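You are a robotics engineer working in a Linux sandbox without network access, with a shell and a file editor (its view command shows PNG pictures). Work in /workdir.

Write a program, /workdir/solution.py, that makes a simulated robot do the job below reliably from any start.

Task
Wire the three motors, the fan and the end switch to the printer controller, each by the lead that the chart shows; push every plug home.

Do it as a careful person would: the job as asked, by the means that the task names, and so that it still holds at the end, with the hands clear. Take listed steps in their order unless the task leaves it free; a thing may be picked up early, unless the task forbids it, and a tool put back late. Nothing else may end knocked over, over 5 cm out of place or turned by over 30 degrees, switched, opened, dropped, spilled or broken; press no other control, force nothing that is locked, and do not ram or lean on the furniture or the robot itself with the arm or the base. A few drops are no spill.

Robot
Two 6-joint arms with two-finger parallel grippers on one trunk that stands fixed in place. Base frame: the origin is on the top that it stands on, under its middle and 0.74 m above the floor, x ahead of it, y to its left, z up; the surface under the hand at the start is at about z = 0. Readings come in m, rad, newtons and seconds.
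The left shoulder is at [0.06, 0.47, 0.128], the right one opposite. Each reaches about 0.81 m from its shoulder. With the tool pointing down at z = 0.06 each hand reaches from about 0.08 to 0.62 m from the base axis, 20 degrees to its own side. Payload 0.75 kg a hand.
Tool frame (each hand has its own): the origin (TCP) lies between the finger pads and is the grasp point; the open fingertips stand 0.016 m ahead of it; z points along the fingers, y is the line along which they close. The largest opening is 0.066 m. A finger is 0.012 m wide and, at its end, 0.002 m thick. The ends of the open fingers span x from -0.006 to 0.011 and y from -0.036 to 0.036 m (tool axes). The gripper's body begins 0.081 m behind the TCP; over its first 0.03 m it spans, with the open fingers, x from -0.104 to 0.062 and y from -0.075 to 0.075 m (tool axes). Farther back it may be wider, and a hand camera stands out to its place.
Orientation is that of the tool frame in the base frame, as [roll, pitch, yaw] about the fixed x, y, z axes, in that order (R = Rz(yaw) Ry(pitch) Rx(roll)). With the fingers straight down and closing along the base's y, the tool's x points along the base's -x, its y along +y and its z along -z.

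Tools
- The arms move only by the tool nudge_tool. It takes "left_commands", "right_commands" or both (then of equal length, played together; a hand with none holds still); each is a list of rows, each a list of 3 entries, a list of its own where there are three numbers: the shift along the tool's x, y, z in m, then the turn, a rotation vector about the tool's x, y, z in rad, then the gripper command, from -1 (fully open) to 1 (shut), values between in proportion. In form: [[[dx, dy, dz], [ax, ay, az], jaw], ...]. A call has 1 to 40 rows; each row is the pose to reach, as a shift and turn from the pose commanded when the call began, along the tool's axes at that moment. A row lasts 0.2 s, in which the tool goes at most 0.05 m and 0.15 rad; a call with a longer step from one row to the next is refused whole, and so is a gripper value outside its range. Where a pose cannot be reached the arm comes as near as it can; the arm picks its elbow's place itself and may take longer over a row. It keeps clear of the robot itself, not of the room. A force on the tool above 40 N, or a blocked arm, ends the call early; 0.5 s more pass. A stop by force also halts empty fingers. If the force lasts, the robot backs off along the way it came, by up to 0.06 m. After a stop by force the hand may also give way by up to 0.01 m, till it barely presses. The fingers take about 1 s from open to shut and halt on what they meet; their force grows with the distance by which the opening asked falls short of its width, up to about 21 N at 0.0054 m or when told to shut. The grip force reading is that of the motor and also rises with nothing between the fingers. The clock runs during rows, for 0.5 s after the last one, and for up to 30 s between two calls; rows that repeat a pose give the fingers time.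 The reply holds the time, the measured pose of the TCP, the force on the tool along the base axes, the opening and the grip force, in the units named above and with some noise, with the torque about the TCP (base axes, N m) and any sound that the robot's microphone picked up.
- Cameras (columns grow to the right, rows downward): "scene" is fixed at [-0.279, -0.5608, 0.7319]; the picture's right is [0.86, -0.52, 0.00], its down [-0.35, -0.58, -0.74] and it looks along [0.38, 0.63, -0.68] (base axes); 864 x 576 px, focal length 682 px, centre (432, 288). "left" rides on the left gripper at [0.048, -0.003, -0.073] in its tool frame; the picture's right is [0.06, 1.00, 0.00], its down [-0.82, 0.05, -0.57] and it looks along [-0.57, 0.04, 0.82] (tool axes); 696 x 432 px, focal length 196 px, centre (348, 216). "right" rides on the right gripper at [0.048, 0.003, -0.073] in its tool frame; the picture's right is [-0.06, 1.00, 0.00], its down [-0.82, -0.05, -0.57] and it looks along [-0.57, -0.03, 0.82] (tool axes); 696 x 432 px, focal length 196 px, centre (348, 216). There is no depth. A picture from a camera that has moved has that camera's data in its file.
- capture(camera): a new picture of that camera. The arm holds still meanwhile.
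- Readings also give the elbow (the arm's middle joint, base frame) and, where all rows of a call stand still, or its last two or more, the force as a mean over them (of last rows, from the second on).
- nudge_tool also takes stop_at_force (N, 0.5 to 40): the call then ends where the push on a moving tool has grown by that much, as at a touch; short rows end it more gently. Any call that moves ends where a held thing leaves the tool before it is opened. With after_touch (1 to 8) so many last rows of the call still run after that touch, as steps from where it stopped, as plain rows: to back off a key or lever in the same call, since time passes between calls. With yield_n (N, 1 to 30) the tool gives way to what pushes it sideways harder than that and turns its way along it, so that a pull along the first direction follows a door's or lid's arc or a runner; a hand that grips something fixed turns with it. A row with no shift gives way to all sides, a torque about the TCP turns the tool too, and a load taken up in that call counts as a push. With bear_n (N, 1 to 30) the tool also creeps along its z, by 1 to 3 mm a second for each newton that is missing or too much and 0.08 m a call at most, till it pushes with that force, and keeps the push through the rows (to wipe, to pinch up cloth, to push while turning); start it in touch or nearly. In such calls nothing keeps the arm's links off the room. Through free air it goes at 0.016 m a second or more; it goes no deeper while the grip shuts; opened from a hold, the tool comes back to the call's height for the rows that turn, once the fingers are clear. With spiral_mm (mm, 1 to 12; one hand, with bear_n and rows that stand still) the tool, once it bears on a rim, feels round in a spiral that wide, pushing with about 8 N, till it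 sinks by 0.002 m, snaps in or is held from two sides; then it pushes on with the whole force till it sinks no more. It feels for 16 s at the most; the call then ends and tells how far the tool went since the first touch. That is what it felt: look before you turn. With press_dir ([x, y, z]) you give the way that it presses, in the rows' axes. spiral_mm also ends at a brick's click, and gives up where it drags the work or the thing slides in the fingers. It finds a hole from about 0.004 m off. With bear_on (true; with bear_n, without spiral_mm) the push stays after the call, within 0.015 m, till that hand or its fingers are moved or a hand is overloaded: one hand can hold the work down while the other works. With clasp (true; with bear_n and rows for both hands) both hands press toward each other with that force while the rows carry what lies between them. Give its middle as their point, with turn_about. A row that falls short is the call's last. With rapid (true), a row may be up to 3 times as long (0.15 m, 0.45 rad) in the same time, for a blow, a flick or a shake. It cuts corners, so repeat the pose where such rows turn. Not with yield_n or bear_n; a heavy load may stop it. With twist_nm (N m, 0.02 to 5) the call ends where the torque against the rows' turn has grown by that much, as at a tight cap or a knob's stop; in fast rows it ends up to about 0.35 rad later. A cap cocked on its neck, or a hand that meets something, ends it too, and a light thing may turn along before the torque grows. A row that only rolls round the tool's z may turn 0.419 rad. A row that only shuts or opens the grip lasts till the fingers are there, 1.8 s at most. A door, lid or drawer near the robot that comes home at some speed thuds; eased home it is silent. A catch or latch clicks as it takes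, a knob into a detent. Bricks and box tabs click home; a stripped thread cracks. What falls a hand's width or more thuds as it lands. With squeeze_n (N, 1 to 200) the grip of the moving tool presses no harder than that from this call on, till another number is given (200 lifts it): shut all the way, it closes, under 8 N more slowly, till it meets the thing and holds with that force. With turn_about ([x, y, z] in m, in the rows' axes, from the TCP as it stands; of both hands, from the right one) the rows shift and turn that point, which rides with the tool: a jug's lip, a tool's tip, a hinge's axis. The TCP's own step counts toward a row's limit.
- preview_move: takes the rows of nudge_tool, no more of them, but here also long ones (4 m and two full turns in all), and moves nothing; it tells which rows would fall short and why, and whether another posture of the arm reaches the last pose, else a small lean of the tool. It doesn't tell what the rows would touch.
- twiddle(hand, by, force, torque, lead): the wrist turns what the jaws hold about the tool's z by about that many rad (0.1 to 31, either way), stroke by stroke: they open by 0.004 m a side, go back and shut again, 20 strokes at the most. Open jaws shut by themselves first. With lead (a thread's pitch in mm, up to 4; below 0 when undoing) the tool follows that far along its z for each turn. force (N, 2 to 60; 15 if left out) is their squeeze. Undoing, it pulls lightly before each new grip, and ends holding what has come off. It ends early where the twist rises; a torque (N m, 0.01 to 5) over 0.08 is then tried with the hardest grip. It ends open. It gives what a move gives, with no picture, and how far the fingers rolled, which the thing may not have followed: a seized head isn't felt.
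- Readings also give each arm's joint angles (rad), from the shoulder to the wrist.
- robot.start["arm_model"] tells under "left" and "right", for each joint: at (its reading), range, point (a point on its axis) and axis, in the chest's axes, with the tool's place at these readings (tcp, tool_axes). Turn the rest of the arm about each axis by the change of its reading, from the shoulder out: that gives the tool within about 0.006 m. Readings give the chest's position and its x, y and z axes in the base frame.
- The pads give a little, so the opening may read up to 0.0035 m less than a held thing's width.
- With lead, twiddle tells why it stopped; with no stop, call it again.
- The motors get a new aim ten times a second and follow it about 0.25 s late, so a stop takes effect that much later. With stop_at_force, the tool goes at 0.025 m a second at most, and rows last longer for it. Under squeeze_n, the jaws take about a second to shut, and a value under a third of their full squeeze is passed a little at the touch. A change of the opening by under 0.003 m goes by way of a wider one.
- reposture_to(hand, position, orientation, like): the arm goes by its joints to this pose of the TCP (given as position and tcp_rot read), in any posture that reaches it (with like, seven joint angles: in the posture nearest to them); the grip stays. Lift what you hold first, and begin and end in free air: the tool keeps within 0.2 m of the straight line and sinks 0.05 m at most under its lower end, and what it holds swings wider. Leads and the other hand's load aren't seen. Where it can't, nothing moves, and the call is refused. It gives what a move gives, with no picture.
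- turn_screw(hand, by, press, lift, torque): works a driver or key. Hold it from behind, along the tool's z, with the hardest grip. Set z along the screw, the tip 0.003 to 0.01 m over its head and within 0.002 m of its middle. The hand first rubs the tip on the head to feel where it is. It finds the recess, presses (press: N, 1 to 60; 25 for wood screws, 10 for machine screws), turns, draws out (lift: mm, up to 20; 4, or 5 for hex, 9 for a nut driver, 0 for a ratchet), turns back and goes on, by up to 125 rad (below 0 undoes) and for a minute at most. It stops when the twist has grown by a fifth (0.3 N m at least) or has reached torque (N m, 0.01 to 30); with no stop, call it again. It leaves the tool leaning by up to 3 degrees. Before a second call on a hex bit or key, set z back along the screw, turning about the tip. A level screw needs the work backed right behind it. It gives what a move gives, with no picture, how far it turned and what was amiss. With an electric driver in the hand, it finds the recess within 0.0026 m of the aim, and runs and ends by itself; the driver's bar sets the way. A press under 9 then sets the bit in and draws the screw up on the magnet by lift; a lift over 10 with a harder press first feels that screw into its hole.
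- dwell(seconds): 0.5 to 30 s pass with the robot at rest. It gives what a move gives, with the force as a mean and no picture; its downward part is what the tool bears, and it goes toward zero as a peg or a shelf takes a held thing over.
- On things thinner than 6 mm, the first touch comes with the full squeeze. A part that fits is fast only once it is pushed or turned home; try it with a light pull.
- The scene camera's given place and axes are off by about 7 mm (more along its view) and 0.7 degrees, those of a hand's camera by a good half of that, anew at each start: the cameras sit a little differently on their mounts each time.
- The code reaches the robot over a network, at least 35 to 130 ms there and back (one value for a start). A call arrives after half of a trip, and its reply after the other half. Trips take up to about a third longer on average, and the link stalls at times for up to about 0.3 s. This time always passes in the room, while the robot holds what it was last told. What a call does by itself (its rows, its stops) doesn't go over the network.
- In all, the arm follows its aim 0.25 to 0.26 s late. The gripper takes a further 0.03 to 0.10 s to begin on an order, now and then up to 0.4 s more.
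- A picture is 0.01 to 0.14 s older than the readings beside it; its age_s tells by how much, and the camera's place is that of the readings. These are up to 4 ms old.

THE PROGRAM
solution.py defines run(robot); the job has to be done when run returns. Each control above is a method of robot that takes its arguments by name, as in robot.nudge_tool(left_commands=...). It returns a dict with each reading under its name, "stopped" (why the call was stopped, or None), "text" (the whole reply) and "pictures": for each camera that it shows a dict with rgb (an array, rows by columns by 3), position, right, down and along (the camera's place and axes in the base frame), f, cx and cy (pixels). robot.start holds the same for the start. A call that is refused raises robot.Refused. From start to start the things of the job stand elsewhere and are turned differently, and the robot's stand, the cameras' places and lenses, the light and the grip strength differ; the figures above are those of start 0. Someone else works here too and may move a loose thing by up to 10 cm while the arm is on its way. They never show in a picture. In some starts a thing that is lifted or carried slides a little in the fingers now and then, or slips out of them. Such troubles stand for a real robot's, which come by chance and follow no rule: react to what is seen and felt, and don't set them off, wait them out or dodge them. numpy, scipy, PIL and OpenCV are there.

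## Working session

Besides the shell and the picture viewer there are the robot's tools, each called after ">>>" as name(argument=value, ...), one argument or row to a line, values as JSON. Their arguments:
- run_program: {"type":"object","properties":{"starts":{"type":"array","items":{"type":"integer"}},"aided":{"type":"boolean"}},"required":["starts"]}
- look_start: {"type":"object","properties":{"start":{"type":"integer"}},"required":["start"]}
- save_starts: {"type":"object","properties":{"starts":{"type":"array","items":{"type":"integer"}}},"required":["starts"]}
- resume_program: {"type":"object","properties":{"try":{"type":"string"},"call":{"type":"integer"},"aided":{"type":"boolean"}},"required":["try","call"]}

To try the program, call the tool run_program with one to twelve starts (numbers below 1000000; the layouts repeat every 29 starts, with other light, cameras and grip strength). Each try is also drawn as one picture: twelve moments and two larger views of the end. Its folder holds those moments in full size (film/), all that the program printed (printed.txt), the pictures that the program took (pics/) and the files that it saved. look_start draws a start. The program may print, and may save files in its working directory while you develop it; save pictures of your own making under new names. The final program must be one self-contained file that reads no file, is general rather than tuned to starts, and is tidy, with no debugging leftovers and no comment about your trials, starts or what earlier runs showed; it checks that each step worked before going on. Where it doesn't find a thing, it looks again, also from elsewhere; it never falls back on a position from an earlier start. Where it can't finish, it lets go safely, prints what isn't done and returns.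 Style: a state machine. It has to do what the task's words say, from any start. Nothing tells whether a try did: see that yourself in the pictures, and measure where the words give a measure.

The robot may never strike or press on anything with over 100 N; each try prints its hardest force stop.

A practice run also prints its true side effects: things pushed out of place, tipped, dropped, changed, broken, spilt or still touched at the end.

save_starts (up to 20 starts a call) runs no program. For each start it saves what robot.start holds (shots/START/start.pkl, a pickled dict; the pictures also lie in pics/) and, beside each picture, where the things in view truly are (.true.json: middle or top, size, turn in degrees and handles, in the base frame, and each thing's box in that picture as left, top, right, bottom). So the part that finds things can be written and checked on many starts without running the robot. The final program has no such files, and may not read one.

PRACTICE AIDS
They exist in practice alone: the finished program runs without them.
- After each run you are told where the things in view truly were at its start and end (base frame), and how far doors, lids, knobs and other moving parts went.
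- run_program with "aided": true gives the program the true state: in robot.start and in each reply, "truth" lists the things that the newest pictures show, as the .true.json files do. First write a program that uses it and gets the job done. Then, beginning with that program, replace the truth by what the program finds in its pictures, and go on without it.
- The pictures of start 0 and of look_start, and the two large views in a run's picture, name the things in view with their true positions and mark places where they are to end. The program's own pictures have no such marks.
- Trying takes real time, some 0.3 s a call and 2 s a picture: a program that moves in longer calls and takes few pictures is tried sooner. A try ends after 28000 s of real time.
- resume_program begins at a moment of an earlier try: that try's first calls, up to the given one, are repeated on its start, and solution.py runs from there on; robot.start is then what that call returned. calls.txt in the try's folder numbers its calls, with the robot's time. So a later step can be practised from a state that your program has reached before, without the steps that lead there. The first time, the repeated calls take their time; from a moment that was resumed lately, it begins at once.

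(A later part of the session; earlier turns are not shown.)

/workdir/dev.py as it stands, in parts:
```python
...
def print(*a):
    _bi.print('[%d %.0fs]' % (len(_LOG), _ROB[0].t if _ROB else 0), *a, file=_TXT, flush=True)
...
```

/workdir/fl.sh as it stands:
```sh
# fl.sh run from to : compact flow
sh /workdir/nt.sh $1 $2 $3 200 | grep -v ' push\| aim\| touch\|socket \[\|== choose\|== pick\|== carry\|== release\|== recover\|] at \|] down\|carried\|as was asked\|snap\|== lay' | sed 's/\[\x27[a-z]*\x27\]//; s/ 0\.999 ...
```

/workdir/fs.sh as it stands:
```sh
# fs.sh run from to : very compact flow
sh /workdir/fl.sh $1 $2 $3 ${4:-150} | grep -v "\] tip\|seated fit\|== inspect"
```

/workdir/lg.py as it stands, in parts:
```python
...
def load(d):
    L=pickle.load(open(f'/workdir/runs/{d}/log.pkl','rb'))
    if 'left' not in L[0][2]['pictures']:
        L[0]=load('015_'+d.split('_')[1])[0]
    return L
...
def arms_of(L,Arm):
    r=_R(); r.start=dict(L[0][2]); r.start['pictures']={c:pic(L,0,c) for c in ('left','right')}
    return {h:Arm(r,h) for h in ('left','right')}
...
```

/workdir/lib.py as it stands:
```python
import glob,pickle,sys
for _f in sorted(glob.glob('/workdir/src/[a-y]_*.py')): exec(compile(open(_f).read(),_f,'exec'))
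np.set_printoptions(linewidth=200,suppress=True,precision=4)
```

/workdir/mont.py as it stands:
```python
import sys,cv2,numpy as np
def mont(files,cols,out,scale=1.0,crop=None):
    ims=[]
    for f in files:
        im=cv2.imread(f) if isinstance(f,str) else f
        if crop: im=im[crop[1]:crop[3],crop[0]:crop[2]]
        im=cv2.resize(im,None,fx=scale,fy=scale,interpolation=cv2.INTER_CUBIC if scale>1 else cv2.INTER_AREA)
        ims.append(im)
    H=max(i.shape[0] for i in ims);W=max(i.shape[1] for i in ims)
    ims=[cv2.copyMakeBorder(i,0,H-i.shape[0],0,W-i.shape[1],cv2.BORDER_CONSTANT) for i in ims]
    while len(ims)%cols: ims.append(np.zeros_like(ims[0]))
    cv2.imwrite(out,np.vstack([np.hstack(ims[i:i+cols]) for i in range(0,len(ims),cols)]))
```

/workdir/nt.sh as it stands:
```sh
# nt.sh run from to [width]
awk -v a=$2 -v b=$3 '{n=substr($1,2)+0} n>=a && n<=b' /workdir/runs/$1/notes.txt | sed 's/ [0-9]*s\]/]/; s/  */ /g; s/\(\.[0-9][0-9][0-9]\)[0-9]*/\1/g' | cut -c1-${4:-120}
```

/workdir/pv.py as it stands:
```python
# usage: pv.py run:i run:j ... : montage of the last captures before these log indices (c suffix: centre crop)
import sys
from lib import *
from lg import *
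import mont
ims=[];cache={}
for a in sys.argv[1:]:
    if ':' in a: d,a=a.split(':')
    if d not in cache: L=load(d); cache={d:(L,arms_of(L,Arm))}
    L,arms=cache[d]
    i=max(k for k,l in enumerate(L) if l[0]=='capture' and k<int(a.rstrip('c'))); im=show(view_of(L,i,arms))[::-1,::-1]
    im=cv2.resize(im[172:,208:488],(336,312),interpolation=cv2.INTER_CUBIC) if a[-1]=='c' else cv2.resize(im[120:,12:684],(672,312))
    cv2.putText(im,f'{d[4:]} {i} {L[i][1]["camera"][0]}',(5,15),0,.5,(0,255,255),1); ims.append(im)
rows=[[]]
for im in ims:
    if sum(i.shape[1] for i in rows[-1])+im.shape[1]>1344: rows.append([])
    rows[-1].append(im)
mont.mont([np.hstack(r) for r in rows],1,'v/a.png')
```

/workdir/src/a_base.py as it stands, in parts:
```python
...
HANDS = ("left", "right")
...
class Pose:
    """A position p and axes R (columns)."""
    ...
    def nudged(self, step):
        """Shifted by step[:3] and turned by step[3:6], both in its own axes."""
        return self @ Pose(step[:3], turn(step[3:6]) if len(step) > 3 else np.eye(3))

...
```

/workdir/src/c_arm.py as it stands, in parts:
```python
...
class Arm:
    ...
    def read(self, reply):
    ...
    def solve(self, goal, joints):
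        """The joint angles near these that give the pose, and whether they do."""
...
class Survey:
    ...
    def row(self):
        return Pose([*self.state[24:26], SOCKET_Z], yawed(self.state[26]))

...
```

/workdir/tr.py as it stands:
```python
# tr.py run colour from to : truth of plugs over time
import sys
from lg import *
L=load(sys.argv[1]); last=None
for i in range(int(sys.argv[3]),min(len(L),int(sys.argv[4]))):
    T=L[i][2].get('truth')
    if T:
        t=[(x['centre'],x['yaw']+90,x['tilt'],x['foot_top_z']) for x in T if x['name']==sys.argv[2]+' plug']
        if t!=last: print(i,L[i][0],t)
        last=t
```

```bash
cd /workdir && OMP_NUM_THREADS=1 python pv.py 024_start68:46 150 184 300 382 2690
```

```text
(no output)
```

View /workdir/v/a.png

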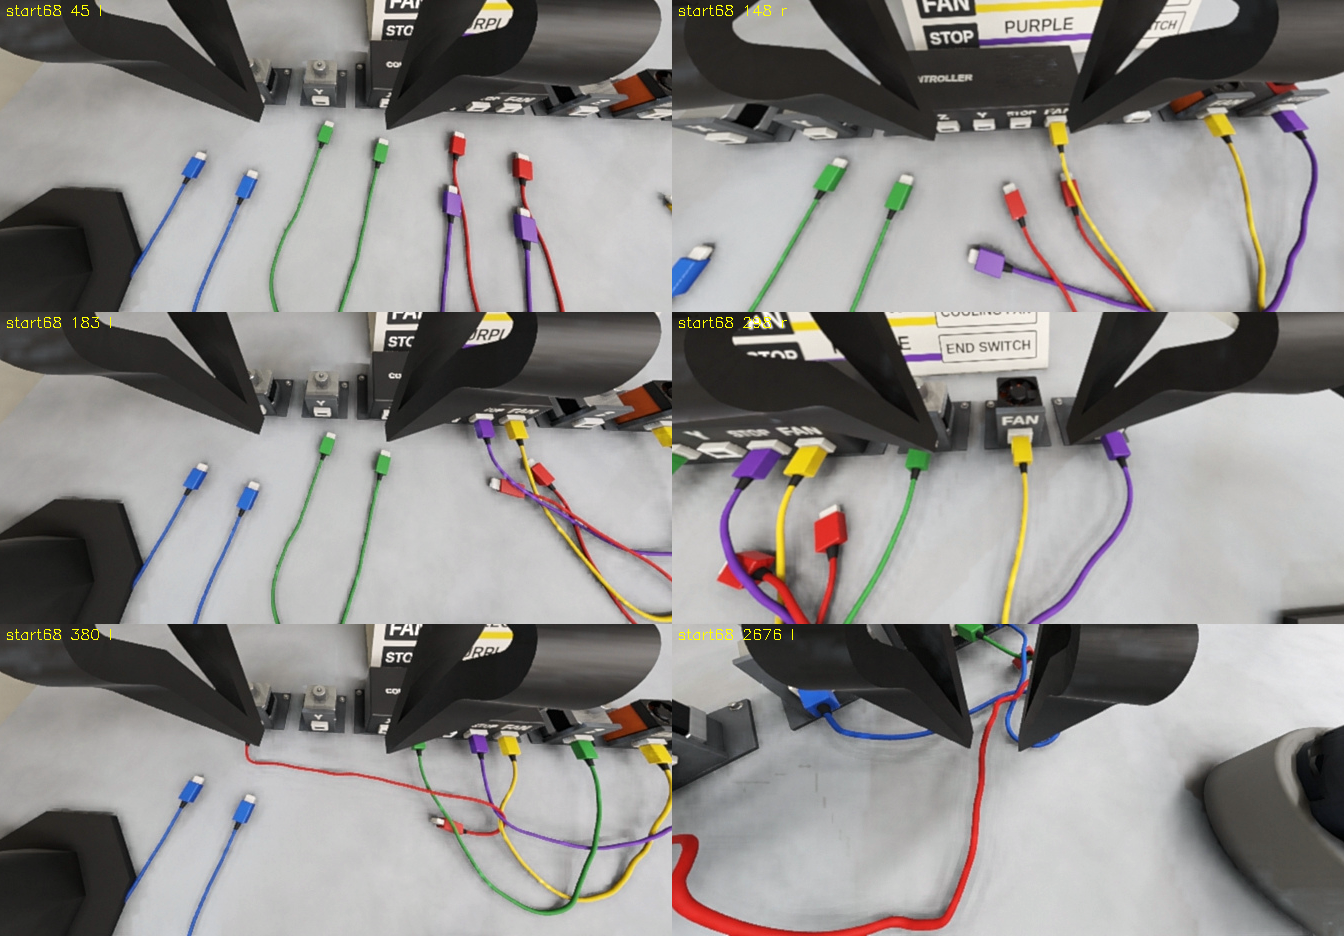

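```bash
cd /workdir && sh fs.sh 024_start58 46 275 120 | grep -v "held\|width" | head -45; OMP_NUM_THREADS=1 python pv.py 024_start58:46 100 150 200 240 266
```

```text
[46] {0: 'red', 1: 'blue', 2: 'red', 3: 'green', 4: 'blue', 5: 'purple', 6: 'yellow', 7: 'green', 8: 'yellow', 9: 'purpl
[46] plugs green [<green 0.197 0.219 z6.0 yaw-20 s0.87>, <green 0.195 0.152 z6.2 yaw-14 s0.85>] ['bo bo no ', 'bo bo no 
[49] near <green 0.195 0.152 z6.2 yaw-15 s0.83> bo bo no 
[50] spot body facing -15 left
[58] lay at [0.16 0.018 0.006] -25.0 
[69] plugs green [<green 0.210 0.220 z6.4 yaw-6 s0.85>, <green 0.160 0.017 z5.6 yaw-32 s0.86>] ['bo bo no ', 'bo bo no '
[69] plugs red [<red 0.176 -0.022 z5.6 yaw8 s0.85>, <red 0.187 -0.101 z5.9 yaw7 s0.88>] ['bo bo noX ', 'bo bo no ']
[72] near <red 0.176 -0.021 z6.7 yaw8 s0.79> bo bo noX 
[73] spot body facing 8 left
[83] == insert  0 left
[105] plugs red [<red 0.178 -0.082 z5.9 yaw-70 s0.85>] ['bo bo no ']
[111] near <red 0.177 -0.083 z6.6 yaw-70 s0.77> bo bo no 
[112] spot body facing -70 left
[122] == insert  2 left
[158] plugs purple [<purple 0.207 0.095 z6.4 yaw14 s0.54 COV>, <purple 0.212 0.064 z5.6 yaw-33 s0.88>] ['boX^ boX noX ',
[161] near <purple 0.212 0.063 z6.1 yaw-35 s0.86> boX boX no 
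[162] spot nose facing -35 left
[169] lay at [ 0.18 -0.04 0.006] 0.0 
[180] plugs purple [<purple 0.208 0.095 z6.3 yaw14 s0.57 COV>, <purple 0.183 -0.034 z5.4 yaw-40 s0.81>] ['boX boX noX ',
[185] near <purple 0.183 -0.033 z5.5 yaw-40 s0.78> bo bo no 
[186] spot body facing -40 right
[196] == insert  9 right
[231] plugs purple [<purple 0.192 0.063 z5.3 yaw88 s0.53>] ['bo^ boX noX ']
[235] near <purple 0.194 0.062 z5.6 yaw89 s0.43 COV> boX^ boX noX 
[253] plugs purple [<purple 0.192 0.062 z5.6 yaw88 s0.50 COV>] ['boX^ boX noX ']
[253] == tug  5 right
[266] lay at [ 0.18 -0.04 0.006] 25.0 
[268] << nudge_tool ['heard: pop, pop']
```

View /workdir/v/a.png

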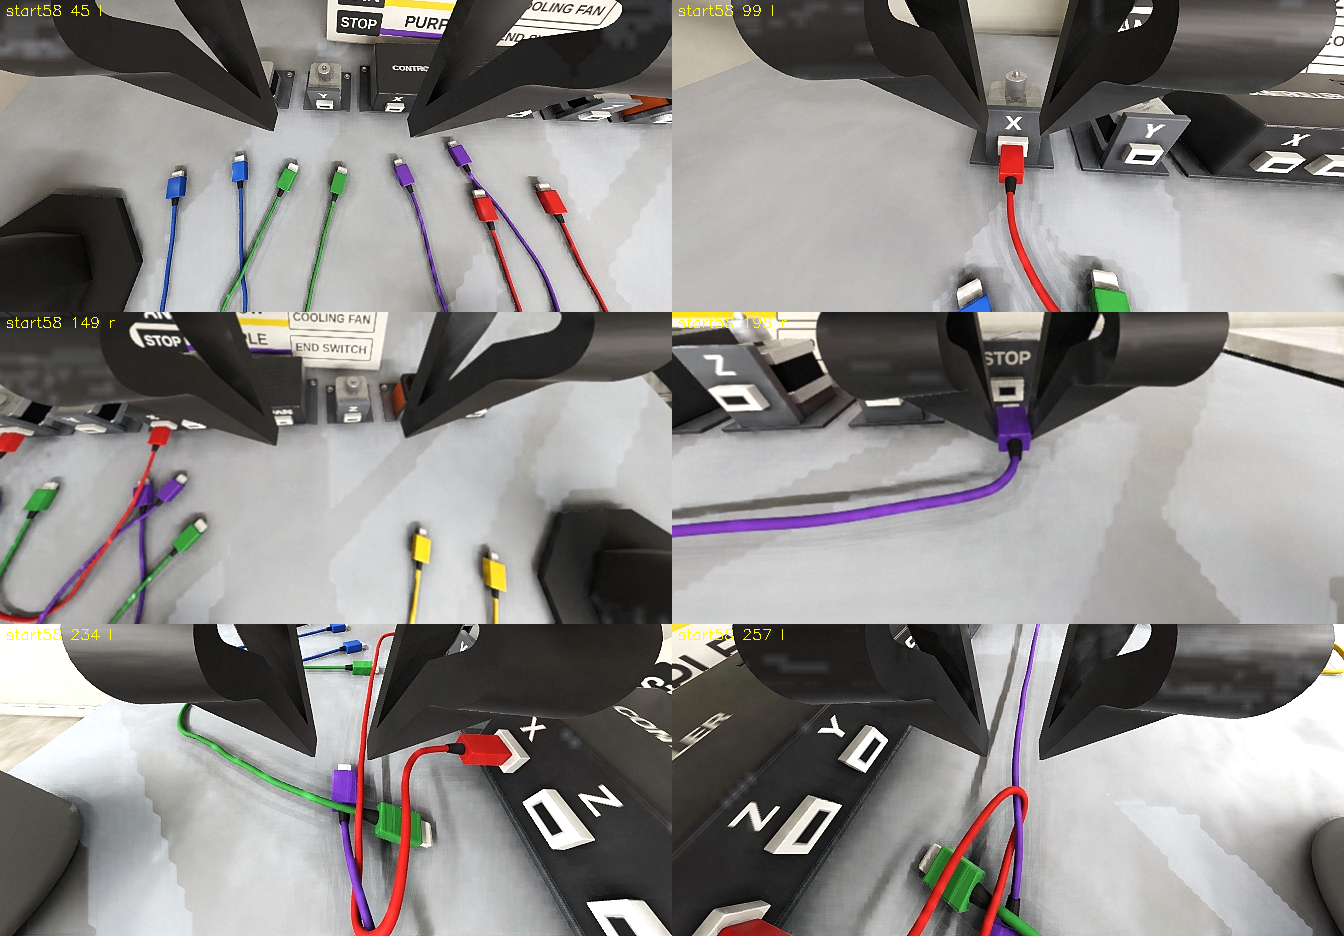

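```bash
cd /workdir && cat > tb.py <<'EOF'
import glob,re,sys,pickle
from lg import *
rows=[]
for f in sorted(glob.glob('runs/01[589]_*/notes.txt')+glob.glob('runs/02[124-9]_*/notes.txt')):
    d=f.split('/')[1]; t=open(f).read(); s=int(d.split('start')[1])
    m=re.search(r"\} \[('[a-z]+'.*?)\]",t)
    order=''.join(x[0] for x in re.findall(r"'(\w+)'",m.group(1))) if m else '?'
    t=t.split('SPOILT')[0]
    n=int(re.findall(r"^\[(\d+)",t,re.M)[-1])
    rows.append((s%29,d[:3],order,n,t.count('pop'),t.count('== tug')))
last=None
for r in sorted(rows):
    if r[0]!=last:
        d=[x for x in glob.glob('runs/0[12]*_start*') if int(x.split('start')[1])%29==r[0] and x[5:8] in('018','019','022','024','015','021')][0].split('/')[1]
        T=load(d)[0][2].get('truth') or []
        g=lambda c:' '.join('(%d,%d)'%(x['centre'][0]*100,round(x['centre'][1]*100)) for x in T if x['name'].startswith(c))
        print('\nL%d R%s P%s |'%(r[0],g('red'),g('purple')),end=' '); last=r[0]
    print('%s:%s %d p%d t%d;'%r[1:],end=' ')
EOF
python tb.py | cut -c1-250
```

```text
L0 R(6,-8) (17,-2) (18,-10) P(11,-1) (20,7) (23,-1) | 018:rpygb 886 p2 t2; 022:rpygb 1053 p3 t2; 024:rpygb 837 p2 t1; 
L1 R(5,-6) (17,-8) (13,-15) P(8,14) (20,12) (16,5) | 018:rypgb 613 p0 t0; 022:rypgb 522 p0 t0; 
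L2 R(1,-8) (13,-10) (9,-17) P(9,-13) (20,-8) (21,-15) | 015:rpygb 538 p0 t0; 019:rypgb 616 p0 t0; 024:rypgb 472 p0 t0; Traceback (most recent call last):
  File "/workdir/tb.py", line 15, in <module>
    T=load(d)[0][2].get('truth') or []
      ~~~~^^^
  File "/workdir/lg.py", line 3, in load
    L=pickle.load(open(f'/workdir/runs/{d}/log.pkl','rb'))
                  ~~~~^^^^^^^^^^^^^^^^^^^^^^^^^^^^^^^^^^^
FileNotFoundError: [Errno 2] No such file or directory: '/workdir/runs/018_start3/log.pkl'
```

```bash
cd /workdir && sed -i "s#glob.glob('runs/0\[12\]\*_start\*') if int(x.split('start')\[1\])%29==r\[0\]#sorted(glob.glob('runs/0[12]*_start*'))[::-1] if os.path.exists(x+'/log.pkl') and int(x.split('start')[1])%29==r[0]#; s/import glob,/import os,glob,/" tb.py && python tb.py 2>&1| cut -c1-250; ls shots | head -40 | tr '\n' ' '
```

```text
L0 R(6,-8) (17,-2) (18,-10) P(11,-1) (20,7) (23,-1) | 018:rpygb 886 p2 t2; 022:rpygb 1053 p3 t2; 024:rpygb 837 p2 t1; 
L1 R(5,-6) (17,-8) (13,-15) P(8,14) (20,12) (16,5) | 018:rypgb 613 p0 t0; 022:rypgb 522 p0 t0; 
L2 R(1,-8) (13,-10) (9,-17) P(9,-13) (20,-8) (21,-15) | 015:rpygb 538 p0 t0; 019:rypgb 616 p0 t0; 024:rypgb 472 p0 t0; 
L3 R(12,-13) (24,-10) (24,-18) P(12,-4) (22,4) (24,-4) | 018:rpygb 936 p2 t1; 022:rpygb 552 p0 t0; 
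L4 R(6,-18) (15,-10) (19,-17) P(9,6) (20,10) (21,2) | 015:rpygb 547 p0 t0; 022:rypgb 542 p0 t1; 024:rypgb 489 p0 t1; 
L5 R(14,-15) (25,-10) (25,-18) P(4,2) (16,6) (16,-2) | 018:gbrpy 483 p0 t0; 024:rpygb 789 p0 t6; 
L6 R(4,-21) (13,-12) (17,-20) P(7,0) (20,0) (17,-7) | 015:rypgb 886 p0 t1; 018:rypgb 641 p0 t2; 022:rypgb 554 p0 t1; 024:rypgb 502 p0 t0; 
L7 R(-2,-3) (9,0) (9,-8) P(9,10) (21,7) (16,0) | 015:ypgrb 548 p0 t1; 022:ypgrb 509 p0 t1; 
L8 R(10,-12) (23,-12) (20,-19) P(11,-4) (18,6) (23,0) | 015:rypgb 645 p1 t1; 022:rypgb 578 p0 t1; 
L9 R(2,-2) (14,1) (13,-8) P(13,-8) (24,-3) (25,-11) | 015:rpygb 561 p0 t0; 022:rpygb 526 p0 t0; 
L10 R(11,-4) (24,-1) (21,-9) P(4,0) (17,1) (15,-7) | 018:ypgrb 909 p1 t1; 019:ypgrb 597 p0 t2; 024:ypgrb 2705 p9 t32; 
L11 R(12,-15) (25,-15) (22,-22) P(11,1) (23,4) (22,-4) | 018:rypgb 537 p0 t0; 024:rypgb 574 p0 t1; 
L12 R(9,-14) (21,-10) (21,-18) P(9,2) (22,4) (21,-4) | 015:rypgb 570 p0 t0; 022:rypgb 509 p0 t0; 024:rypgb 565 p0 t1; 
L13 R(10,-14) (21,-8) (22,-15) P(7,-2) (17,6) (19,-2) | 019:rypgb 556 p0 t3; 024:rypgb 546 p0 t2; 
L14 R(1,-10) (13,-6) P(9,-6) (18,2) (22,-5) | 019:rpygb 742 p1 t5; 024:rpygb 490 p0 t0; 
L15 R(12,1) (25,0) (22,-7) P(4,1) (17,1) (14,-7) | 019:ypgrb 577 p0 t1; 024:ypgrb 553 p0 t2; 
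L16 R(3,-17) (13,-9) (15,-17) P(6,-7) (15,1) (19,-6) | 019:rpygb 1272 p2 t7; 022:rpygb 552 p0 t1; 
L17 R(11,-22) (21,-17) (24,-24) P(10,1) (21,6) (22,-1) | 019:rypgb 1330 p2 t7; 022:rypgb 694 p0 t1; 
L18 R(3,-6) (14,0) (16,-8) P(12,1) (23,7) (25,-1) | 019:? 1053 p0 t0; 021:rpygb 931 p0 t1; 024:rpygb 496 p0 t0; 
L19 R(12,-18) (24,-16) (23,-24) P(9,6) (21,3) (17,-4) | 015:ypgbr 913 p0 t0; 018:rypgb 743 p1 t0; 022:rypgb 541 p0 t0; 
0 1 10 11 12 13 14 15 16 17 18 19 2 3 4 5 6 7 8 9 
```

```bash
cd /workdir && cat tg.py | head -30; grep -h -B3 "didn't close on the cable" runs/024_*/notes.txt | grep "width\| at " | cut -c1-110 | paste - - | head -20; OMP_NUM_THREADS=1 python pv.py 024_start63:397c 428c 496c 531c 615c 024_start71:303c 024_start68:815c 2091c 2122c 2149c 2207c 2554c
```

```text
import sys,re
from lib import *
from lg import *
for d in sorted(sum([glob.glob(f'runs/{b}_*') for b in sys.argv[1:]],[])):
    T=open(d+'/notes.txt').read().split('\n'); st=None; L=None
    for n,l in enumerate(T):
        m=re.match(r"\[(\d+) \d+s\] == (\w+) \['?(\w+)",l)
        if m: st=m[2]; col=m[3]
        m=re.match(r'\[(\d+) \d+s\] width',l)
        if m and st=='tug':
            if L is None: L=load(d[5:]); arms=arms_of(L,Arm)
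            i=int(m[1])-1; h=[k for k in L[i][1] if k.endswith('commands')][0][:-9]; a=arms[h]; a.errors=L[i][3][HANDS.index(h)]; a.read(L[i][2]); r=L[i][2]
            a0=a.pose
            tip=a0([0,0,0.016])
            print(d[5:],i,col,h,'w %.4f f %.1f'%(r[h+'_width'],r[h+'_finger_force']),'tip',tip.round(4),'tilt %.0f'%(np.arccos(-a0.R[2,2])/DEG),'Fz',a.force[2],'FAIL'*('Setback' in T[n+1]), 'next w %.4f'%L[min(i+2,len(L)-1)][2].get(h+'_width',-1))
[396 462s] at [-1.259  0.324  0.571] [0.1 0.6 6.8]	[397 464s] width 0.0 [2.5 6.4 7.7]
[427 503s] at [-0.272  0.306 -0.429] [-0.1  1.   2.2]	[428 505s] width 0.0 [2.2 6.8 9.2]
[495 587s] at [ 0.921 -0.279  0.698] [-1.3 -4.9  3. ]	[496 589s] width 0.0001 [-0.2  0.4  3.9]
[530 632s] at [-0.149  0.297  0.525] [-1.7 -5.2  2.2]	[531 634s] width 0.0 [-2.5 -6.8  3. ]
[614 732s] at [-0.101 -0.887 -0.77 ] [1.  1.1 2.5]	[615 734s] width 0.0002 [ 0.1 -0.1  5.8]
[814 1023s] at [-1.124  0.423 -2.05 ] [-2.1 -1.2 13.1]	[815 1025s] width 0.0 [-5.1 -0.2 17.1]
[2090 2742s] at [0.382 0.726 0.082] [0.2 0.2 3.2]	[2091 2744s] width 0.0001 [-0.2 -2.8  3.6]
[2121 2806s] at [-0.114 -0.199  0.077] [ 0.1 -0.4  3. ]	[2122 2809s] width 0.0 [-1.2 -0.9  2.7]
[2148 2844s] at [-0.558 -0.526 -0.946] [0.3 0.  2.9]	[2149 2846s] width 0.0001 [0.9 2.8 4.7]
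[2206 2933s] at [ 1.654 -0.048  1.139] [  0.7 -10.8  -0.4]	[2207 2935s] width 0.0001 [ 1.  -4.6 -2.1]
[2438 3293s] at [-0.16  0.63 -0.4 ] [ 0.  -1.5  2.9]	[2439 3296s] width 0.0 [ 1.2 -3.1  9.2]
[2553 3454s] at [-0.143 -0.022 -0.425] [ 0.2 -1.1  3.1]	[2554 3456s] width 0.0002 [1.  1.7 6.6]
[2584 3496s] at [ 0.746 -0.508 -0.292] [ 0.6 -0.1  3. ]	[2585 3498s] width 0.0 [ 1.2 -1.8  8.3]
[2615 3537s] at [ 1.068  0.812 -0.398] [-0.2 -1.8  3.3]	[2616 3539s] width 0.0002 [1.2 0.7 7.2]
[2646 3580s] at [ 0.012  0.259 -0.163] [ 1.  -0.9  3.3]	[2647 3582s] width 0.0002 [ 0.8 -0.4  5.2]
[302 348s] at [-0.553 -0.714 -1.689] [-0.5 -1.9  3.4]	[303 350s] width 0.0 [-1.4 -2.1  1.4]
```

View /workdir/v/a.png

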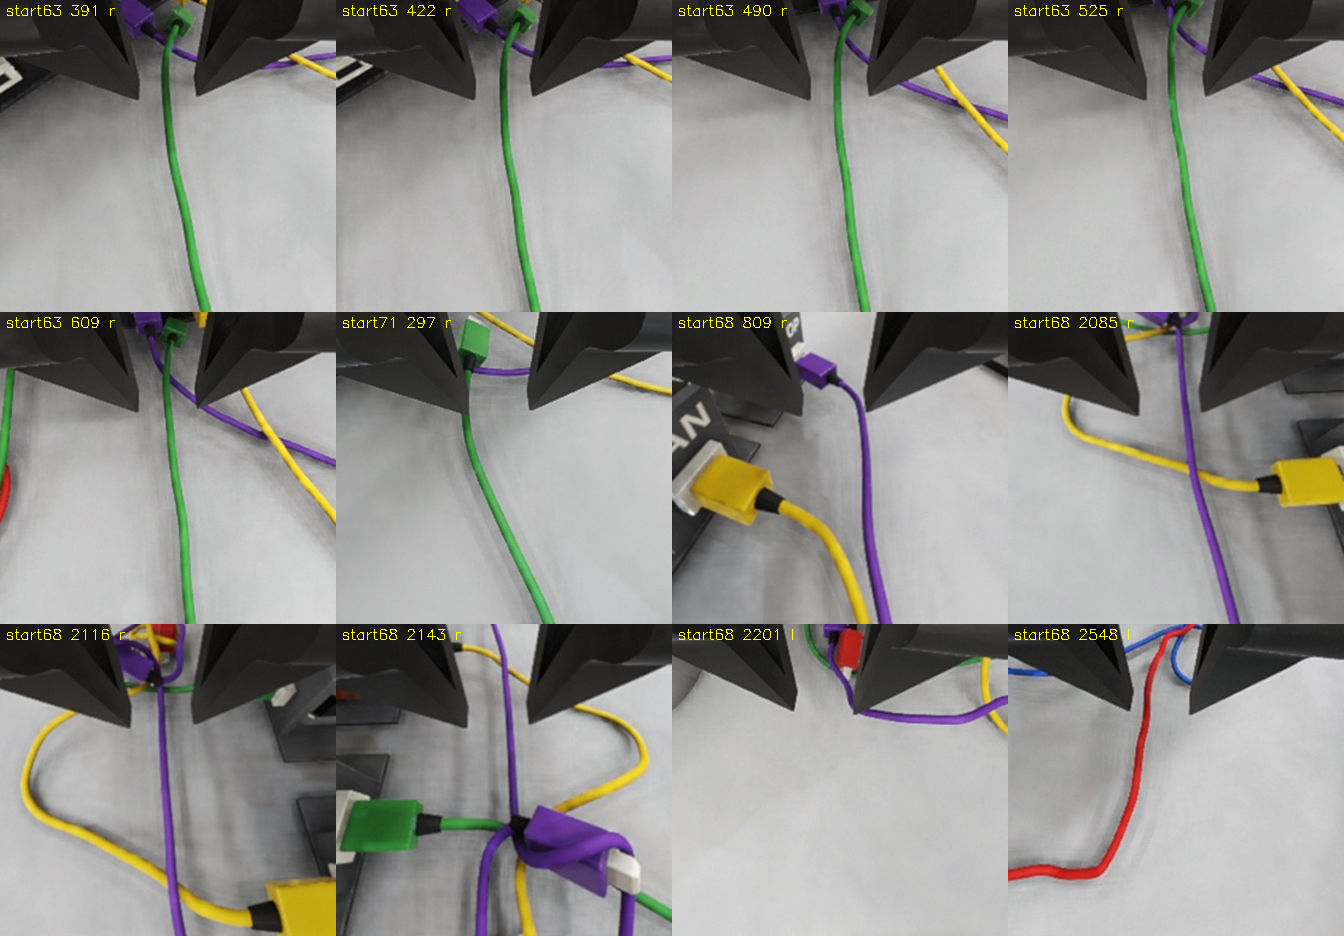

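```bash
cd /workdir && cat > gp.py <<'EOF'
import glob,re,sys
from lg import *
out=[]
for f in sorted(sum([glob.glob(f'runs/{b}_*/notes.txt') for b in sys.argv[1:]],[])):
    d=f.split('/')[1]; T=open(f).read().split('\n'); L=load(d); last=None
    for n,l in enumerate(T):
        m=re.match(r"\[(\d+) \d+s\]\s+seated fit \[(.*?)\] (\S+) (\S+) (\S+)",l)
        if m and n and '== inspect' in T[n-1] and float(m[5])>0.4:
            p=[float(x) for x in m[2].split()]; yaw=float(m[3]); mm=re.search(r"\['(\w+)'\] (\d)",T[n+1])
            if not mm: continue
            k=int(mm[2]); tr=[x for x in L[int(m[1])-1][2].get('truth',[]) if x['name']==mm[1]+' plug' and x['centre'][0]>0.26 and (abs(x['centre'][1]-0.025)<0.12)==(2<=k<=6)]
            if tr: out.append((8*abs(yaw)*np.pi/180-p[0],p[0],yaw,(tr[0]['yaw']+180)%180-90,tr[0]['tilt']-90,tr[0]['centre'][0],k,d[4:]))
out.sort(reverse=True); print(len(out),np.percentile([o[0] for o in out],[50,80,90,95]))
for o in out:
    if 0.95<o[0]<2.3 or o[0]<0.95 and max(abs(o[3]),abs(o[4]))>3: print('%.2f d%.2f y%.1f | true %d %d %.3f s%d %s'%o)
EOF
python gp.py 022 024 | head -70
```

```text
403 [0.1970637  0.66947723 1.68152909 3.02368611]
2.27 d-1.91 y2.6 | true 2 6 0.276 s0 start60
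2.14 d-1.85 y2.1 | true 2 6 0.276 s0 start60
1.99 d-1.79 y1.4 | true 1 4 0.275 s5 start63
1.99 d-1.68 y2.2 | true 2 0 0.274 s3 start58
1.96 d-1.62 y2.4 | true 2 6 0.276 s0 start60
1.95 d-1.01 y6.7 | true 7 0 0.276 s5 start38
1.91 d-1.57 y2.5 | true 3 0 0.275 s7 start58
1.78 d-1.72 y-0.4 | true 0 2 0.275 s1 start73
1.77 d-0.49 y9.1 | true 9 -2 0.275 s0 start37
1.76 d-1.56 y1.4 | true 1 4 0.276 s0 start73
1.75 d-1.46 y2.1 | true 2 1 0.274 s9 start72
1.42 d-1.15 y1.9 | true 2 4 0.276 s5 start46
1.32 d-1.21 y-0.8 | true -1 1 0.276 s9 start63
1.30 d-0.39 y-6.5 | true -7 -1 0.276 s9 start70
1.25 d-1.23 y-0.1 | true 0 3 0.276 s0 start73
1.23 d-1.21 y-0.2 | true 0 2 0.276 s8 start63
1.13 d-0.33 y5.7 | true 5 0 0.276 s0 start68
1.12 d-0.65 y-3.4 | true -4 1 0.276 s5 start29
1.09 d-1.00 y0.7 | true 0 4 0.276 s3 start46
1.06 d-1.01 y-0.4 | true 0 2 0.276 s8 start63
1.06 d-0.86 y-1.4 | true -1 1 0.276 s9 start63
1.03 d-0.82 y-1.5 | true -1 1 0.276 s9 start60
1.02 d-1.00 y-0.2 | true 0 3 0.276 s7 start68
0.98 d-0.23 y5.4 | true 5 0 0.276 s0 start68
0.97 d-0.92 y0.4 | true 0 1 0.276 s3 start64
0.95 d-0.73 y1.6 | true 1 0 0.275 s9 start76
0.90 d-0.86 y-0.3 | true 0 4 0.276 s6 start63
0.84 d0.09 y-6.6 | true -7 -1 0.276 s9 start70
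0.83 d-0.70 y0.9 | true 1 4 0.276 s0 start60
0.78 d-0.75 y0.2 | true 0 4 0.276 s5 start63
0.76 d-0.11 y-4.6 | true -5 0 0.276 s9 start68
0.68 d-0.01 y-4.8 | true -5 0 0.276 s9 start68
0.38 d0.20 y-4.1 | true -5 0 0.276 s9 start71
-0.14 d0.79 y-4.6 | true -5 0 0.276 s9 start71
```

```bash
cd /workdir && sh nt.sh 024_start60 519 540 130; python tr.py 024_start60 purple 519 545 | cut -c1-150; python tr.py 024_start60 red 519 545 | cut -c1-150;  OMP_NUM_THREADS=1 python pv.py 024_start60:524c 538c 722c 728c
```

```text
[520] seated fit [-0.823 0.291 -0.023] -1.497 0.999 0.961
[520] == choose ['purple'] 9 right
[520] == press ['purple'] 9 right
[523] seated fit [-2.455 -4.035 0.061] 10.740 0.783 0.976
[527] at [-0.386 -0.896 -0.168] [-3.4 -6.4 -0.3]
[528] width 0.015 [-1.6 -3. 1.4]
[530] push 7 [ 5.126 -0.933 0.223] [-9.5 -7.7 0.4]
[531] push 10 [ 7.418 -1.334 0.1 ] [-8.6 3.1 -4.7]
[532] push 13 [ 7.752 -1.167 -0.024] [-12.6 7.9 0.8]
[533] push 16 [ 7.867 -1.16 0.023] [-16.5 3.5 0.8]
[534] push 19 [ 7.819 -1.07 -0.076] [-20.4 1.7 2.5]
[534] == release ['purple'] 5 right
[535] << nudge_tool ['heard: pop']
[538] seated fit [0. 0. 0.] -8.187e-18 0.0 0.0
[538] == choose ['purple'] 5 right
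[538] == inspect ['purple'] 5 right
519 capture [([0.275, -0.045, 0.03], 16.0, 91, [0.023, 0.036]), ([0.276, -0.349, 0.03], -1.0, 91, [0.023, 0.036])]
527 nudge_tool [([0.274, -0.043, 0.03], 12.0, 91, [0.023, 0.036]), ([0.276, -0.349, 0.03], -1.0, 91, [0.023, 0.036])]
529 nudge_tool [([0.274, -0.04, 0.03], 0.0, 91, [0.023, 0.036]), ([0.276, -0.349, 0.03], -1.0, 91, [0.023, 0.036])]
530 nudge_tool [([0.276, -0.04, 0.03], 0.0, 91, [0.023, 0.036]), ([0.276, -0.349, 0.03], -1.0, 91, [0.023, 0.036])]
531 nudge_tool [([0.277, -0.04, 0.03], 0.0, 90, [0.024, 0.036]), ([0.276, -0.349, 0.03], -1.0, 91, [0.023, 0.036])]
534 nudge_tool [([0.211, -0.018, 0.025], 6.0, 88, [0.018, 0.032]), ([0.276, -0.349, 0.03], -1.0, 91, [0.023, 0.036])]
535 nudge_tool [([0.217, -0.022, 0.006], 50.0, 90, [0.0, 0.012]), ([0.276, -0.349, 0.03], -1.0, 91, [0.023, 0.036])]
519 capture [([0.276, 0.27, 0.028], 2.0, 96, [0.02, 0.036]), ([0.275, 0.082, 0.03], -7.0, 91, [0.023, 0.036])]
535 nudge_tool [([0.276, 0.27, 0.028], 2.0, 96, [0.02, 0.036]), ([0.275, 0.082, 0.03], -6.0, 91, [0.023, 0.036])]
```

View /workdir/v/a.png

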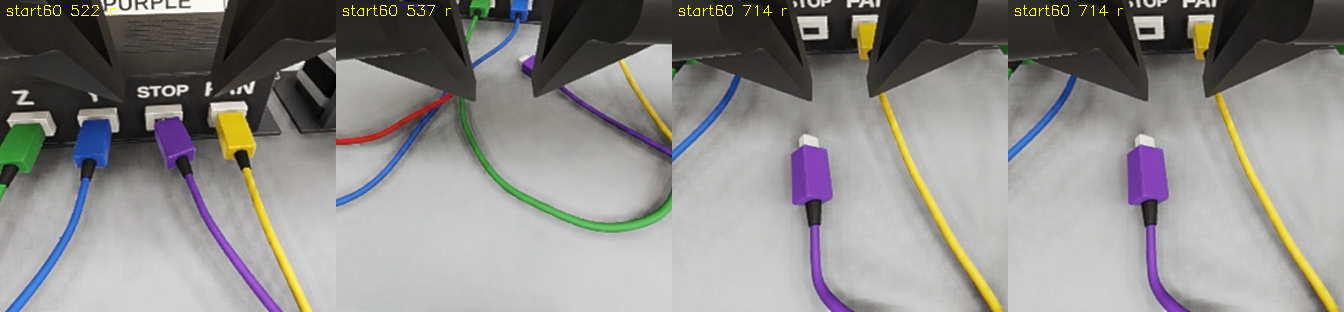

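```bash
cd /workdir && python - <<'EOF'
from lg import *
np.set_printoptions(precision=4,suppress=True,linewidth=200)
L=load('024_start60')
for i in range(531,538):
    n,kw,r,_=L[i]
    rows=kw.get('right_commands',[])
    print(i,n,len(rows),np.round(rows[-1][0],4) if rows else '',np.round(rows[-1][1],3) if rows else '',r.get('time_s'),r.get('right_position'),r.get('right_joint angles'),r.get('right_width'),r.get('right_ft_force'),r.get('stopped'))
print(L[534][2]['text'][:900])
EOF
sh nt.sh 024_start60 714 726 130
```

```text
531 nudge_tool 3 [-0.0119 -0.0041  0.0034] [ 0.006 -0.005  0.018] 651.8 [0.2758, -0.0424, 0.0435] [1.23, 0.471, 0.0, 1.566, -0.358, 1.038, 1.457] 0.0152 [-12.6, 7.9, 0.8] None
532 nudge_tool 5 [-0.0079 -0.0027  0.002 ] [ 0.004 -0.005  0.016] 653.5 [0.2759, -0.0424, 0.0435] [1.23, 0.469, 0.0, 1.569, -0.36, 1.033, 1.463] 0.0152 [-16.5, 3.5, 0.8] None
533 nudge_tool 5 [-0.0098 -0.004   0.0027] [ 0.006 -0.005  0.014] 655.1 [0.2759, -0.0424, 0.0435] [1.229, 0.469, 0.0, 1.569, -0.356, 1.033, 1.456] 0.0151 [-20.4, 1.7, 2.5] None
534 nudge_tool 3 [ 0.0634  0.0198 -0.0148] [-0.025  0.048 -0.101] 656.8 [0.2107, -0.02, 0.0387] [1.358, 0.475, 0.0, 1.569, -0.307, 1.044, 1.452] 0.0151 [-1.9, -6.3, 0.4] None
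535 nudge_tool 3 [0. 0. 0.] [0. 0. 0.] 658.3 [0.2127, -0.0205, 0.0386] [1.353, 0.475, 0.0, 1.567, -0.307, 1.044, 1.45] 0.026 [-1.9, -6.5, 0.2] None
536 nudge_tool 5 [ 0.0563  0.0196 -0.0729] [-0.039  0.047 -0.102] 659.9 [0.1394, -0.0054, 0.0817] [1.496, 0.428, 0.0, 1.484, -0.239, 1.201, 1.424] 0.026 [1.3, -0.4, -4.3] None
537 capture 0   None None None None None None
time_s: 656.8
left_position: [0.2209, 0.362, 0.2052]
left_tcp_rot: [-3.122, -0.134, 3.091]
left_ft_force: [0.0, -0.9, 1.0]
left_ft_torque: [0.08, 0.06, 0.02]
left_width: 0.0397
left_finger_force: 0.0
left_joint angles: [0.511, -0.475, 0.0, 2.108, 0.077, 1.62, 0.461]
left_elbow: [-0.0131, 0.5096, 0.4243]
right_position: [0.2107, -0.02, 0.0387]
right_tcp_rot: [3.14, 0.276, -3.089]
right_ft_force: [-1.9, -6.3, 0.4]
right_ft_torque: [0.02, 0.0, -0.02]
right_width: 0.0151
right_finger_force: 31.9
right_joint angles: [1.358, 0.475, 0.0, 1.569, -0.307, 1.044, 1.452]
right_elbow: [0.1025, -0.2838, 0.3678]
right joints allow a turn about the tool's z of: [1.571, -4.363]
chest position: [0.0001, 0.0001, 0.128]
chest axes: [[1.0, 0.0, 0.0], [0.0, 1.0, 0.0], [0.0, 0.0, 1.0]]
heard: pop
stops so far: 1
[715] near <purple 0.202 -0.044 z9.2 yaw7 s0.87 R34> bo bo no 
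[716] spot boot facing 7 right
[719] at [-36.796 11.204 -1.07 ] [-1.3 -5. 1. ]
[720] width 0.0 [-0.7 -2.1 1.8]
[720] Setback: the fingers didn't close on the plug alone
[720] == recover ['purple'] 5 right
[724] << nudge_tool ['heard: pop']
[724] == choose ['purple'] 5 right
[724] == inspect ['purple'] 5 right
```

```bash
cd /workdir && cat > ss.py <<'EOF'
import glob,re,sys,os
from lg import *
for f in sorted(sum([glob.glob(f'runs/{b}_*/log.pkl') for b in sys.argv[1:]],[])):
    d=f.split('/')[1]; L=load(d); last=0; out=[]
    for i,(n,kw,r,_) in enumerate(L):
        m=re.search(r'stops so far: (\d+)',r.get('text',''))
        if m and int(m[1])!=last:
            last=int(m[1]); out.append((i,last,r.get('stopped'),[k for k in kw if 'comm' not in k]))
    if out: print(d,out[:8])
EOF
python ss.py 015 018 019 021 022 024 | cut -c1-330; python - <<'EOF'
from lg import *
L=load('024_start60')
print(L[533][2]['text'][-700:]); print({k:v for k,v in L[533][2].items() if k not in('text','truth') and not k.startswith(('left','right','chest'))})
print(np.round([r[0] for r in L[533][1]['right_commands']],4), np.round([r[0] for r in L[532][1]['right_commands']],4))
EOF
```

```text
018_start1 [(480, 1, 'stopped in row 1 (left hand): the arm was blocked; the commanded pose is now the measured one', []), (481, 2, 'stopped in row 4 (left hand): the arm was blocked; the commanded pose is now the measured one', [])]
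018_start11 [(315, 1, 'stopped in row 1 (left hand): the arm was blocked; the commanded pose is now the measured one', [])]
019_start14 [(249, 1, 'stopped in row 5 (left hand): the arm was blocked; the commanded pose is now the measured one', [])]
019_start16 [(801, 1, 'stopped in row 5 (right hand): the arm was blocked; the commanded pose is now the measured one', []), (802, 2, 'stopped in row 4 (right hand): the arm was blocked; the commanded pose is now the measured one', [])]
019_start17 [(808, 1, 'stopped in row 1 (left hand): the arm was blocked; the commanded pose is now the measured one', []), (809, 2, 'stopped in row 4 (left hand): the arm was blocked; the commanded pose is now the measured one', []), (824, 3, 'stopped in row 5 (left hand): the arm was blocked; the commanded pose is now the meas
021_start47 [(554, 1, 'stopped in row 1 (right hand): the arm was blocked (hand on something outside); the commanded pose is now the measured one', []), (570, 2, 'stopped in row 5 (right hand): the arm was blocked (hand on something outside); the commanded pose is now the measured one', []), (571, 3, 'stopped in row 4 (right han
022_start29 [(866, 1, 'stopped in row 5 (left hand): the arm was blocked; the commanded pose is now the measured one', [])]
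022_start33 [(201, 1, 'stopped in row 5 (right hand): the arm was blocked; the commanded pose is now the measured one', [])]
022_start41 [(293, 1, 'stopped in row 5 (left hand): the arm was blocked; the commanded pose is now the measured one', [])]
022_start45 [(231, 1, 'stopped in row 5 (left hand): the arm was blocked; the commanded pose is now the measured one', [])]
022_start46 [(329, 1, 'stopped in row 5 (left hand): the arm was blocked; the commanded pose is now the measured one', [])]
022_start48 [(343, 1, 'stopped in row 1 (left hand): the arm was blocked; the commanded pose is now the measured one', [])]
024_start60 [(317, 1, 'stopped in row 5 (left hand): the arm was blocked; the commanded pose is now the measured one', [])]
024_start62 [(550, 1, 'stopped in row 5 (right hand): the arm was blocked; the commanded pose is now the measured one', [])]
024_start63 [(853, 1, 'stopped in row 1 (right hand): the arm was blocked; the commanded pose is now the measured one', []), (890, 2, 'stopped in row 5 (left hand): the arm was blocked; the commanded pose is now the measured one', [])]
024_start64 [(344, 1, 'stopped in row 5 (left hand): the arm was blocked; the commanded pose is now the measured one', [])]
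024_start68 [(2811, 1, 'stopped in row 5 (right hand): the arm was blocked; the commanded pose is now the measured one', [])]
024_start70 [(327, 1, 'stopped in row 1 (left hand): the arm was blocked; the commanded pose is now the measured one', []), (626, 2, 'stopped in row 5 (right hand): the arm was blocked; the commanded pose is now the measured one', []), (644, 3, 'stopped in row 5 (right hand): the arm was blocked; the commanded pose is now the me
024_start71 [(282, 1, 'stopped in row 5 (left hand): the arm was blocked; the commanded pose is now the measured one', []), (606, 2, 'stopped in row 5 (right hand): the arm was blocked; the commanded pose is now the measured one', [])]
024_start72 [(551, 1, 'stopped in row 5 (left hand): the arm was blocked; the commanded pose is now the measured one', [])]
024_start76 [(229, 1, 'stopped in row 1 (left hand): the arm was blocked; the commanded pose is now the measured one', []), (559, 2, 'stopped in row 5 (left hand): the arm was blocked; the commanded pose is now the measured one', [])]
_ft_force: [1.7, -1.4, -0.6]
left_ft_torque: [-0.02, -0.05, 0.04]
left_width: 0.0397
left_finger_force: 0.1
left_joint angles: [0.511, -0.475, 0.0, 2.108, 0.077, 1.62, 0.463]
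left_elbow: [-0.0131, 0.5096, 0.4243]
right_position: [0.2759, -0.0424, 0.0435]
right_tcp_rot: [3.136, 0.319, 3.086]
right_ft_force: [-20.4, 1.7, 2.5]
right_ft_torque: [-0.28, 0.13, 0.02]
right_width: 0.0151
right_finger_force: 32.0
right_joint angles: [1.229, 0.469, 0.0, 1.569, -0.356, 1.033, 1.456]
right_elbow: [0.1247, -0.2933, 0.3669]
right joints allow a turn about the tool's z of: [1.571, -4.363]
chest position: [0.0001, 0.0001, 0.128]
chest axes: [[1.0, 0.0, 0.0], [0.0, 1.0, 0.0], [0.0, 0.0, 1.0]]
stops so far: 1
{'stopped': None, 'time_s': 655.1, 'stops so far': 1, 'pictures': {}}
[[ 0.0263  0.0087 -0.0074]
 [ 0.0526  0.0174 -0.0147]
 [ 0.0214  0.0067 -0.006 ]
 [-0.0098 -0.004   0.0027]
 [-0.0098 -0.004   0.0027]] [[ 0.0223  0.0078 -0.0062]
 [ 0.0446  0.0156 -0.0123]
 [ 0.0184  0.0064 -0.0051]
 [-0.0079 -0.0027  0.002 ]
 [-0.0079 -0.0027  0.002 ]]
```

```bash
cd /workdir && cat > cm.py <<'EOF'
import glob,re,sys,os
from lib import *
from lg import *
rec=[]; snaps=[]
for f in sorted(sum([glob.glob(f'runs/{b}_*/log.pkl') for b in sys.argv[1:]],[])):
    d=f.split('/')[1]; L=load(d)
    P=lambda r,h:Pose(r[h+'_position'],Rotation.from_euler('xyz',r[h+'_tcp_rot']).as_matrix())
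    cmd={h:P(L[0][2],h) for h in HANDS}; prev={h:None for h in HANDS}
    for i,(n,kw,r,_) in enumerate(L):
        if n=='reposture_to': cmd[kw['hand']]=P(r,kw['hand'])
        if n!='nudge_tool': continue
        h=[k for k in kw if k.endswith('commands')][0][:-9]; row=kw[h+'_commands'][-1]
        cmd[h]=cmd[h].nudged(np.r_[row[0],row[1]])
        g=np.linalg.norm(cmd[h].p-P(r,h).p); F=np.linalg.norm(r[h+'_ft_force'])
        if 'snap' in r['text']: snaps.append((g,F))
        if r['stopped'] or 'out of reach' in r['text']:
            cmd[h]=P(r,h); rec.append((g,d,i,'STOP',F,0)); prev[h]=None; continue
        if prev[h] and prev[h][0]>0.04:
            bad=g>0.04 and F<8
            rec.append((*prev[h],'RESET' if bad else 'ok',F,g))
            if bad: cmd[h]=P(r,h); g=0
        prev[h]=(g,d,i)
rec.sort(reverse=True)
for k in ('ok','RESET','STOP'):
    v=[r for r in rec if r[3]==k]; print(k,len(v),' '.join('%.4f'%r[0] for r in v[:40]))
print([r[1:3] for r in rec if r[3]=='RESET'])
s=np.array(snaps); print(len(s),np.percentile(s[:,0],[50,90,97,99,100]),np.percentile(s[:,1],[50,90,97,99,100]))
EOF
OMP_NUM_THREADS=1 python cm.py 019 021 022 024 | cut -c1-400
```

```text
ok 391 0.0803 0.0793 0.0762 0.0760 0.0760 0.0753 0.0749 0.0736 0.0703 0.0702 0.0701 0.0699 0.0696 0.0694 0.0690 0.0688 0.0688 0.0687 0.0686 0.0686 0.0684 0.0683 0.0681 0.0679 0.0677 0.0677 0.0675 0.0675 0.0673 0.0672 0.0672 0.0672 0.0669 0.0668 0.0668 0.0667 0.0662 0.0660 0.0654 0.0651
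RESET 1 0.0674
STOP 47 0.0912 0.0909 0.0904 0.0877 0.0849 0.0822 0.0810 0.0807 0.0805 0.0804 0.0803 0.0802 0.0798 0.0795 0.0790 0.0787 0.0787 0.0786 0.0782 0.0775 0.0774 0.0766 0.0719 0.0719 0.0713 0.0709 0.0705 0.0701 0.0546 0.0494 0.0128 0.0122 0.0074 0.0062 0.0060 0.0059 0.0056 0.0052 0.0052 0.0051
[('024_start60', 533)]
340 [0.0337 0.0533 0.0631 0.065  0.0753] [14.8472 19.1808 21.4577 22.9141 23.9625]
```

```bash
cd /workdir && cat > cm2.py <<'EOF'
import glob,re,sys,os
from lib import *
from lg import *
rec=[]
for f in sorted(sum([glob.glob(f'runs/{b}_*/log.pkl') for b in sys.argv[1:]],[])):
    d=f.split('/')[1]; L=load(d); arms=arms_of(L,Arm)
    P=lambda r,h:Pose(r[h+'_position'],Rotation.from_euler('xyz',r[h+'_tcp_rot']).as_matrix())
    cmd={h:P(L[0][2],h) for h in HANDS}; prev={h:None for h in HANDS}
    for i,(n,kw,r,_) in enumerate(L):
        if n=='reposture_to': cmd[kw['hand']]=P(r,kw['hand'])
        if n!='nudge_tool': continue
        h=[k for k in kw if k.endswith('commands')][0][:-9]; row=kw[h+'_commands'][-1]
        cmd[h]=cmd[h].nudged(np.r_[row[0],row[1]])
        g=np.linalg.norm(cmd[h].p-P(r,h).p); F=np.linalg.norm(r[h+'_ft_force']); e=np.zeros(6)
        if g>0.04:
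            a=arms[h]; a.read(r); e=a.solve(cmd[h],a.joints)[0]-a.joints
        if r['stopped'] or 'out of reach' in r['text']:
            cmd[h]=P(r,h); prev[h]=None
            if g>0.04: rec.append((abs(e).max(),g,d,i,'STOP'+r['stopped'][15:17],0,0,F))
            continue
        if prev[h] and prev[h][1]>0.04:
            bad=g>0.04 and F<8
            rec.append((*prev[h][:4],'RESET' if bad else 'ok',r['time_s']-prev[h][4],len(kw[h+'_commands']),prev[h][5]))
            if bad: cmd[h]=P(r,h); g=0
        prev[h]=(abs(e).max(),g,d,i,r['time_s'],F)
rec.sort(reverse=True)
for r in rec[:60]: print('%.4f %.4f %s %d %s dt%.1f n%d F%.0f'%r)
EOF
OMP_NUM_THREADS=1 python cm2.py 019 021 022 024 | cut -c1-100 | paste - - 
```

```text
Traceback (most recent call last):
  File "/workdir/cm2.py", line 19, in <module>
    if g>0.04: rec.append((abs(e).max(),g,d,i,'STOP'+r['stopped'][15:17],0,0,F))
                                                     ~~~~~~~~~~~~^^^^^^^
TypeError: 'NoneType' object is not subscriptable
```

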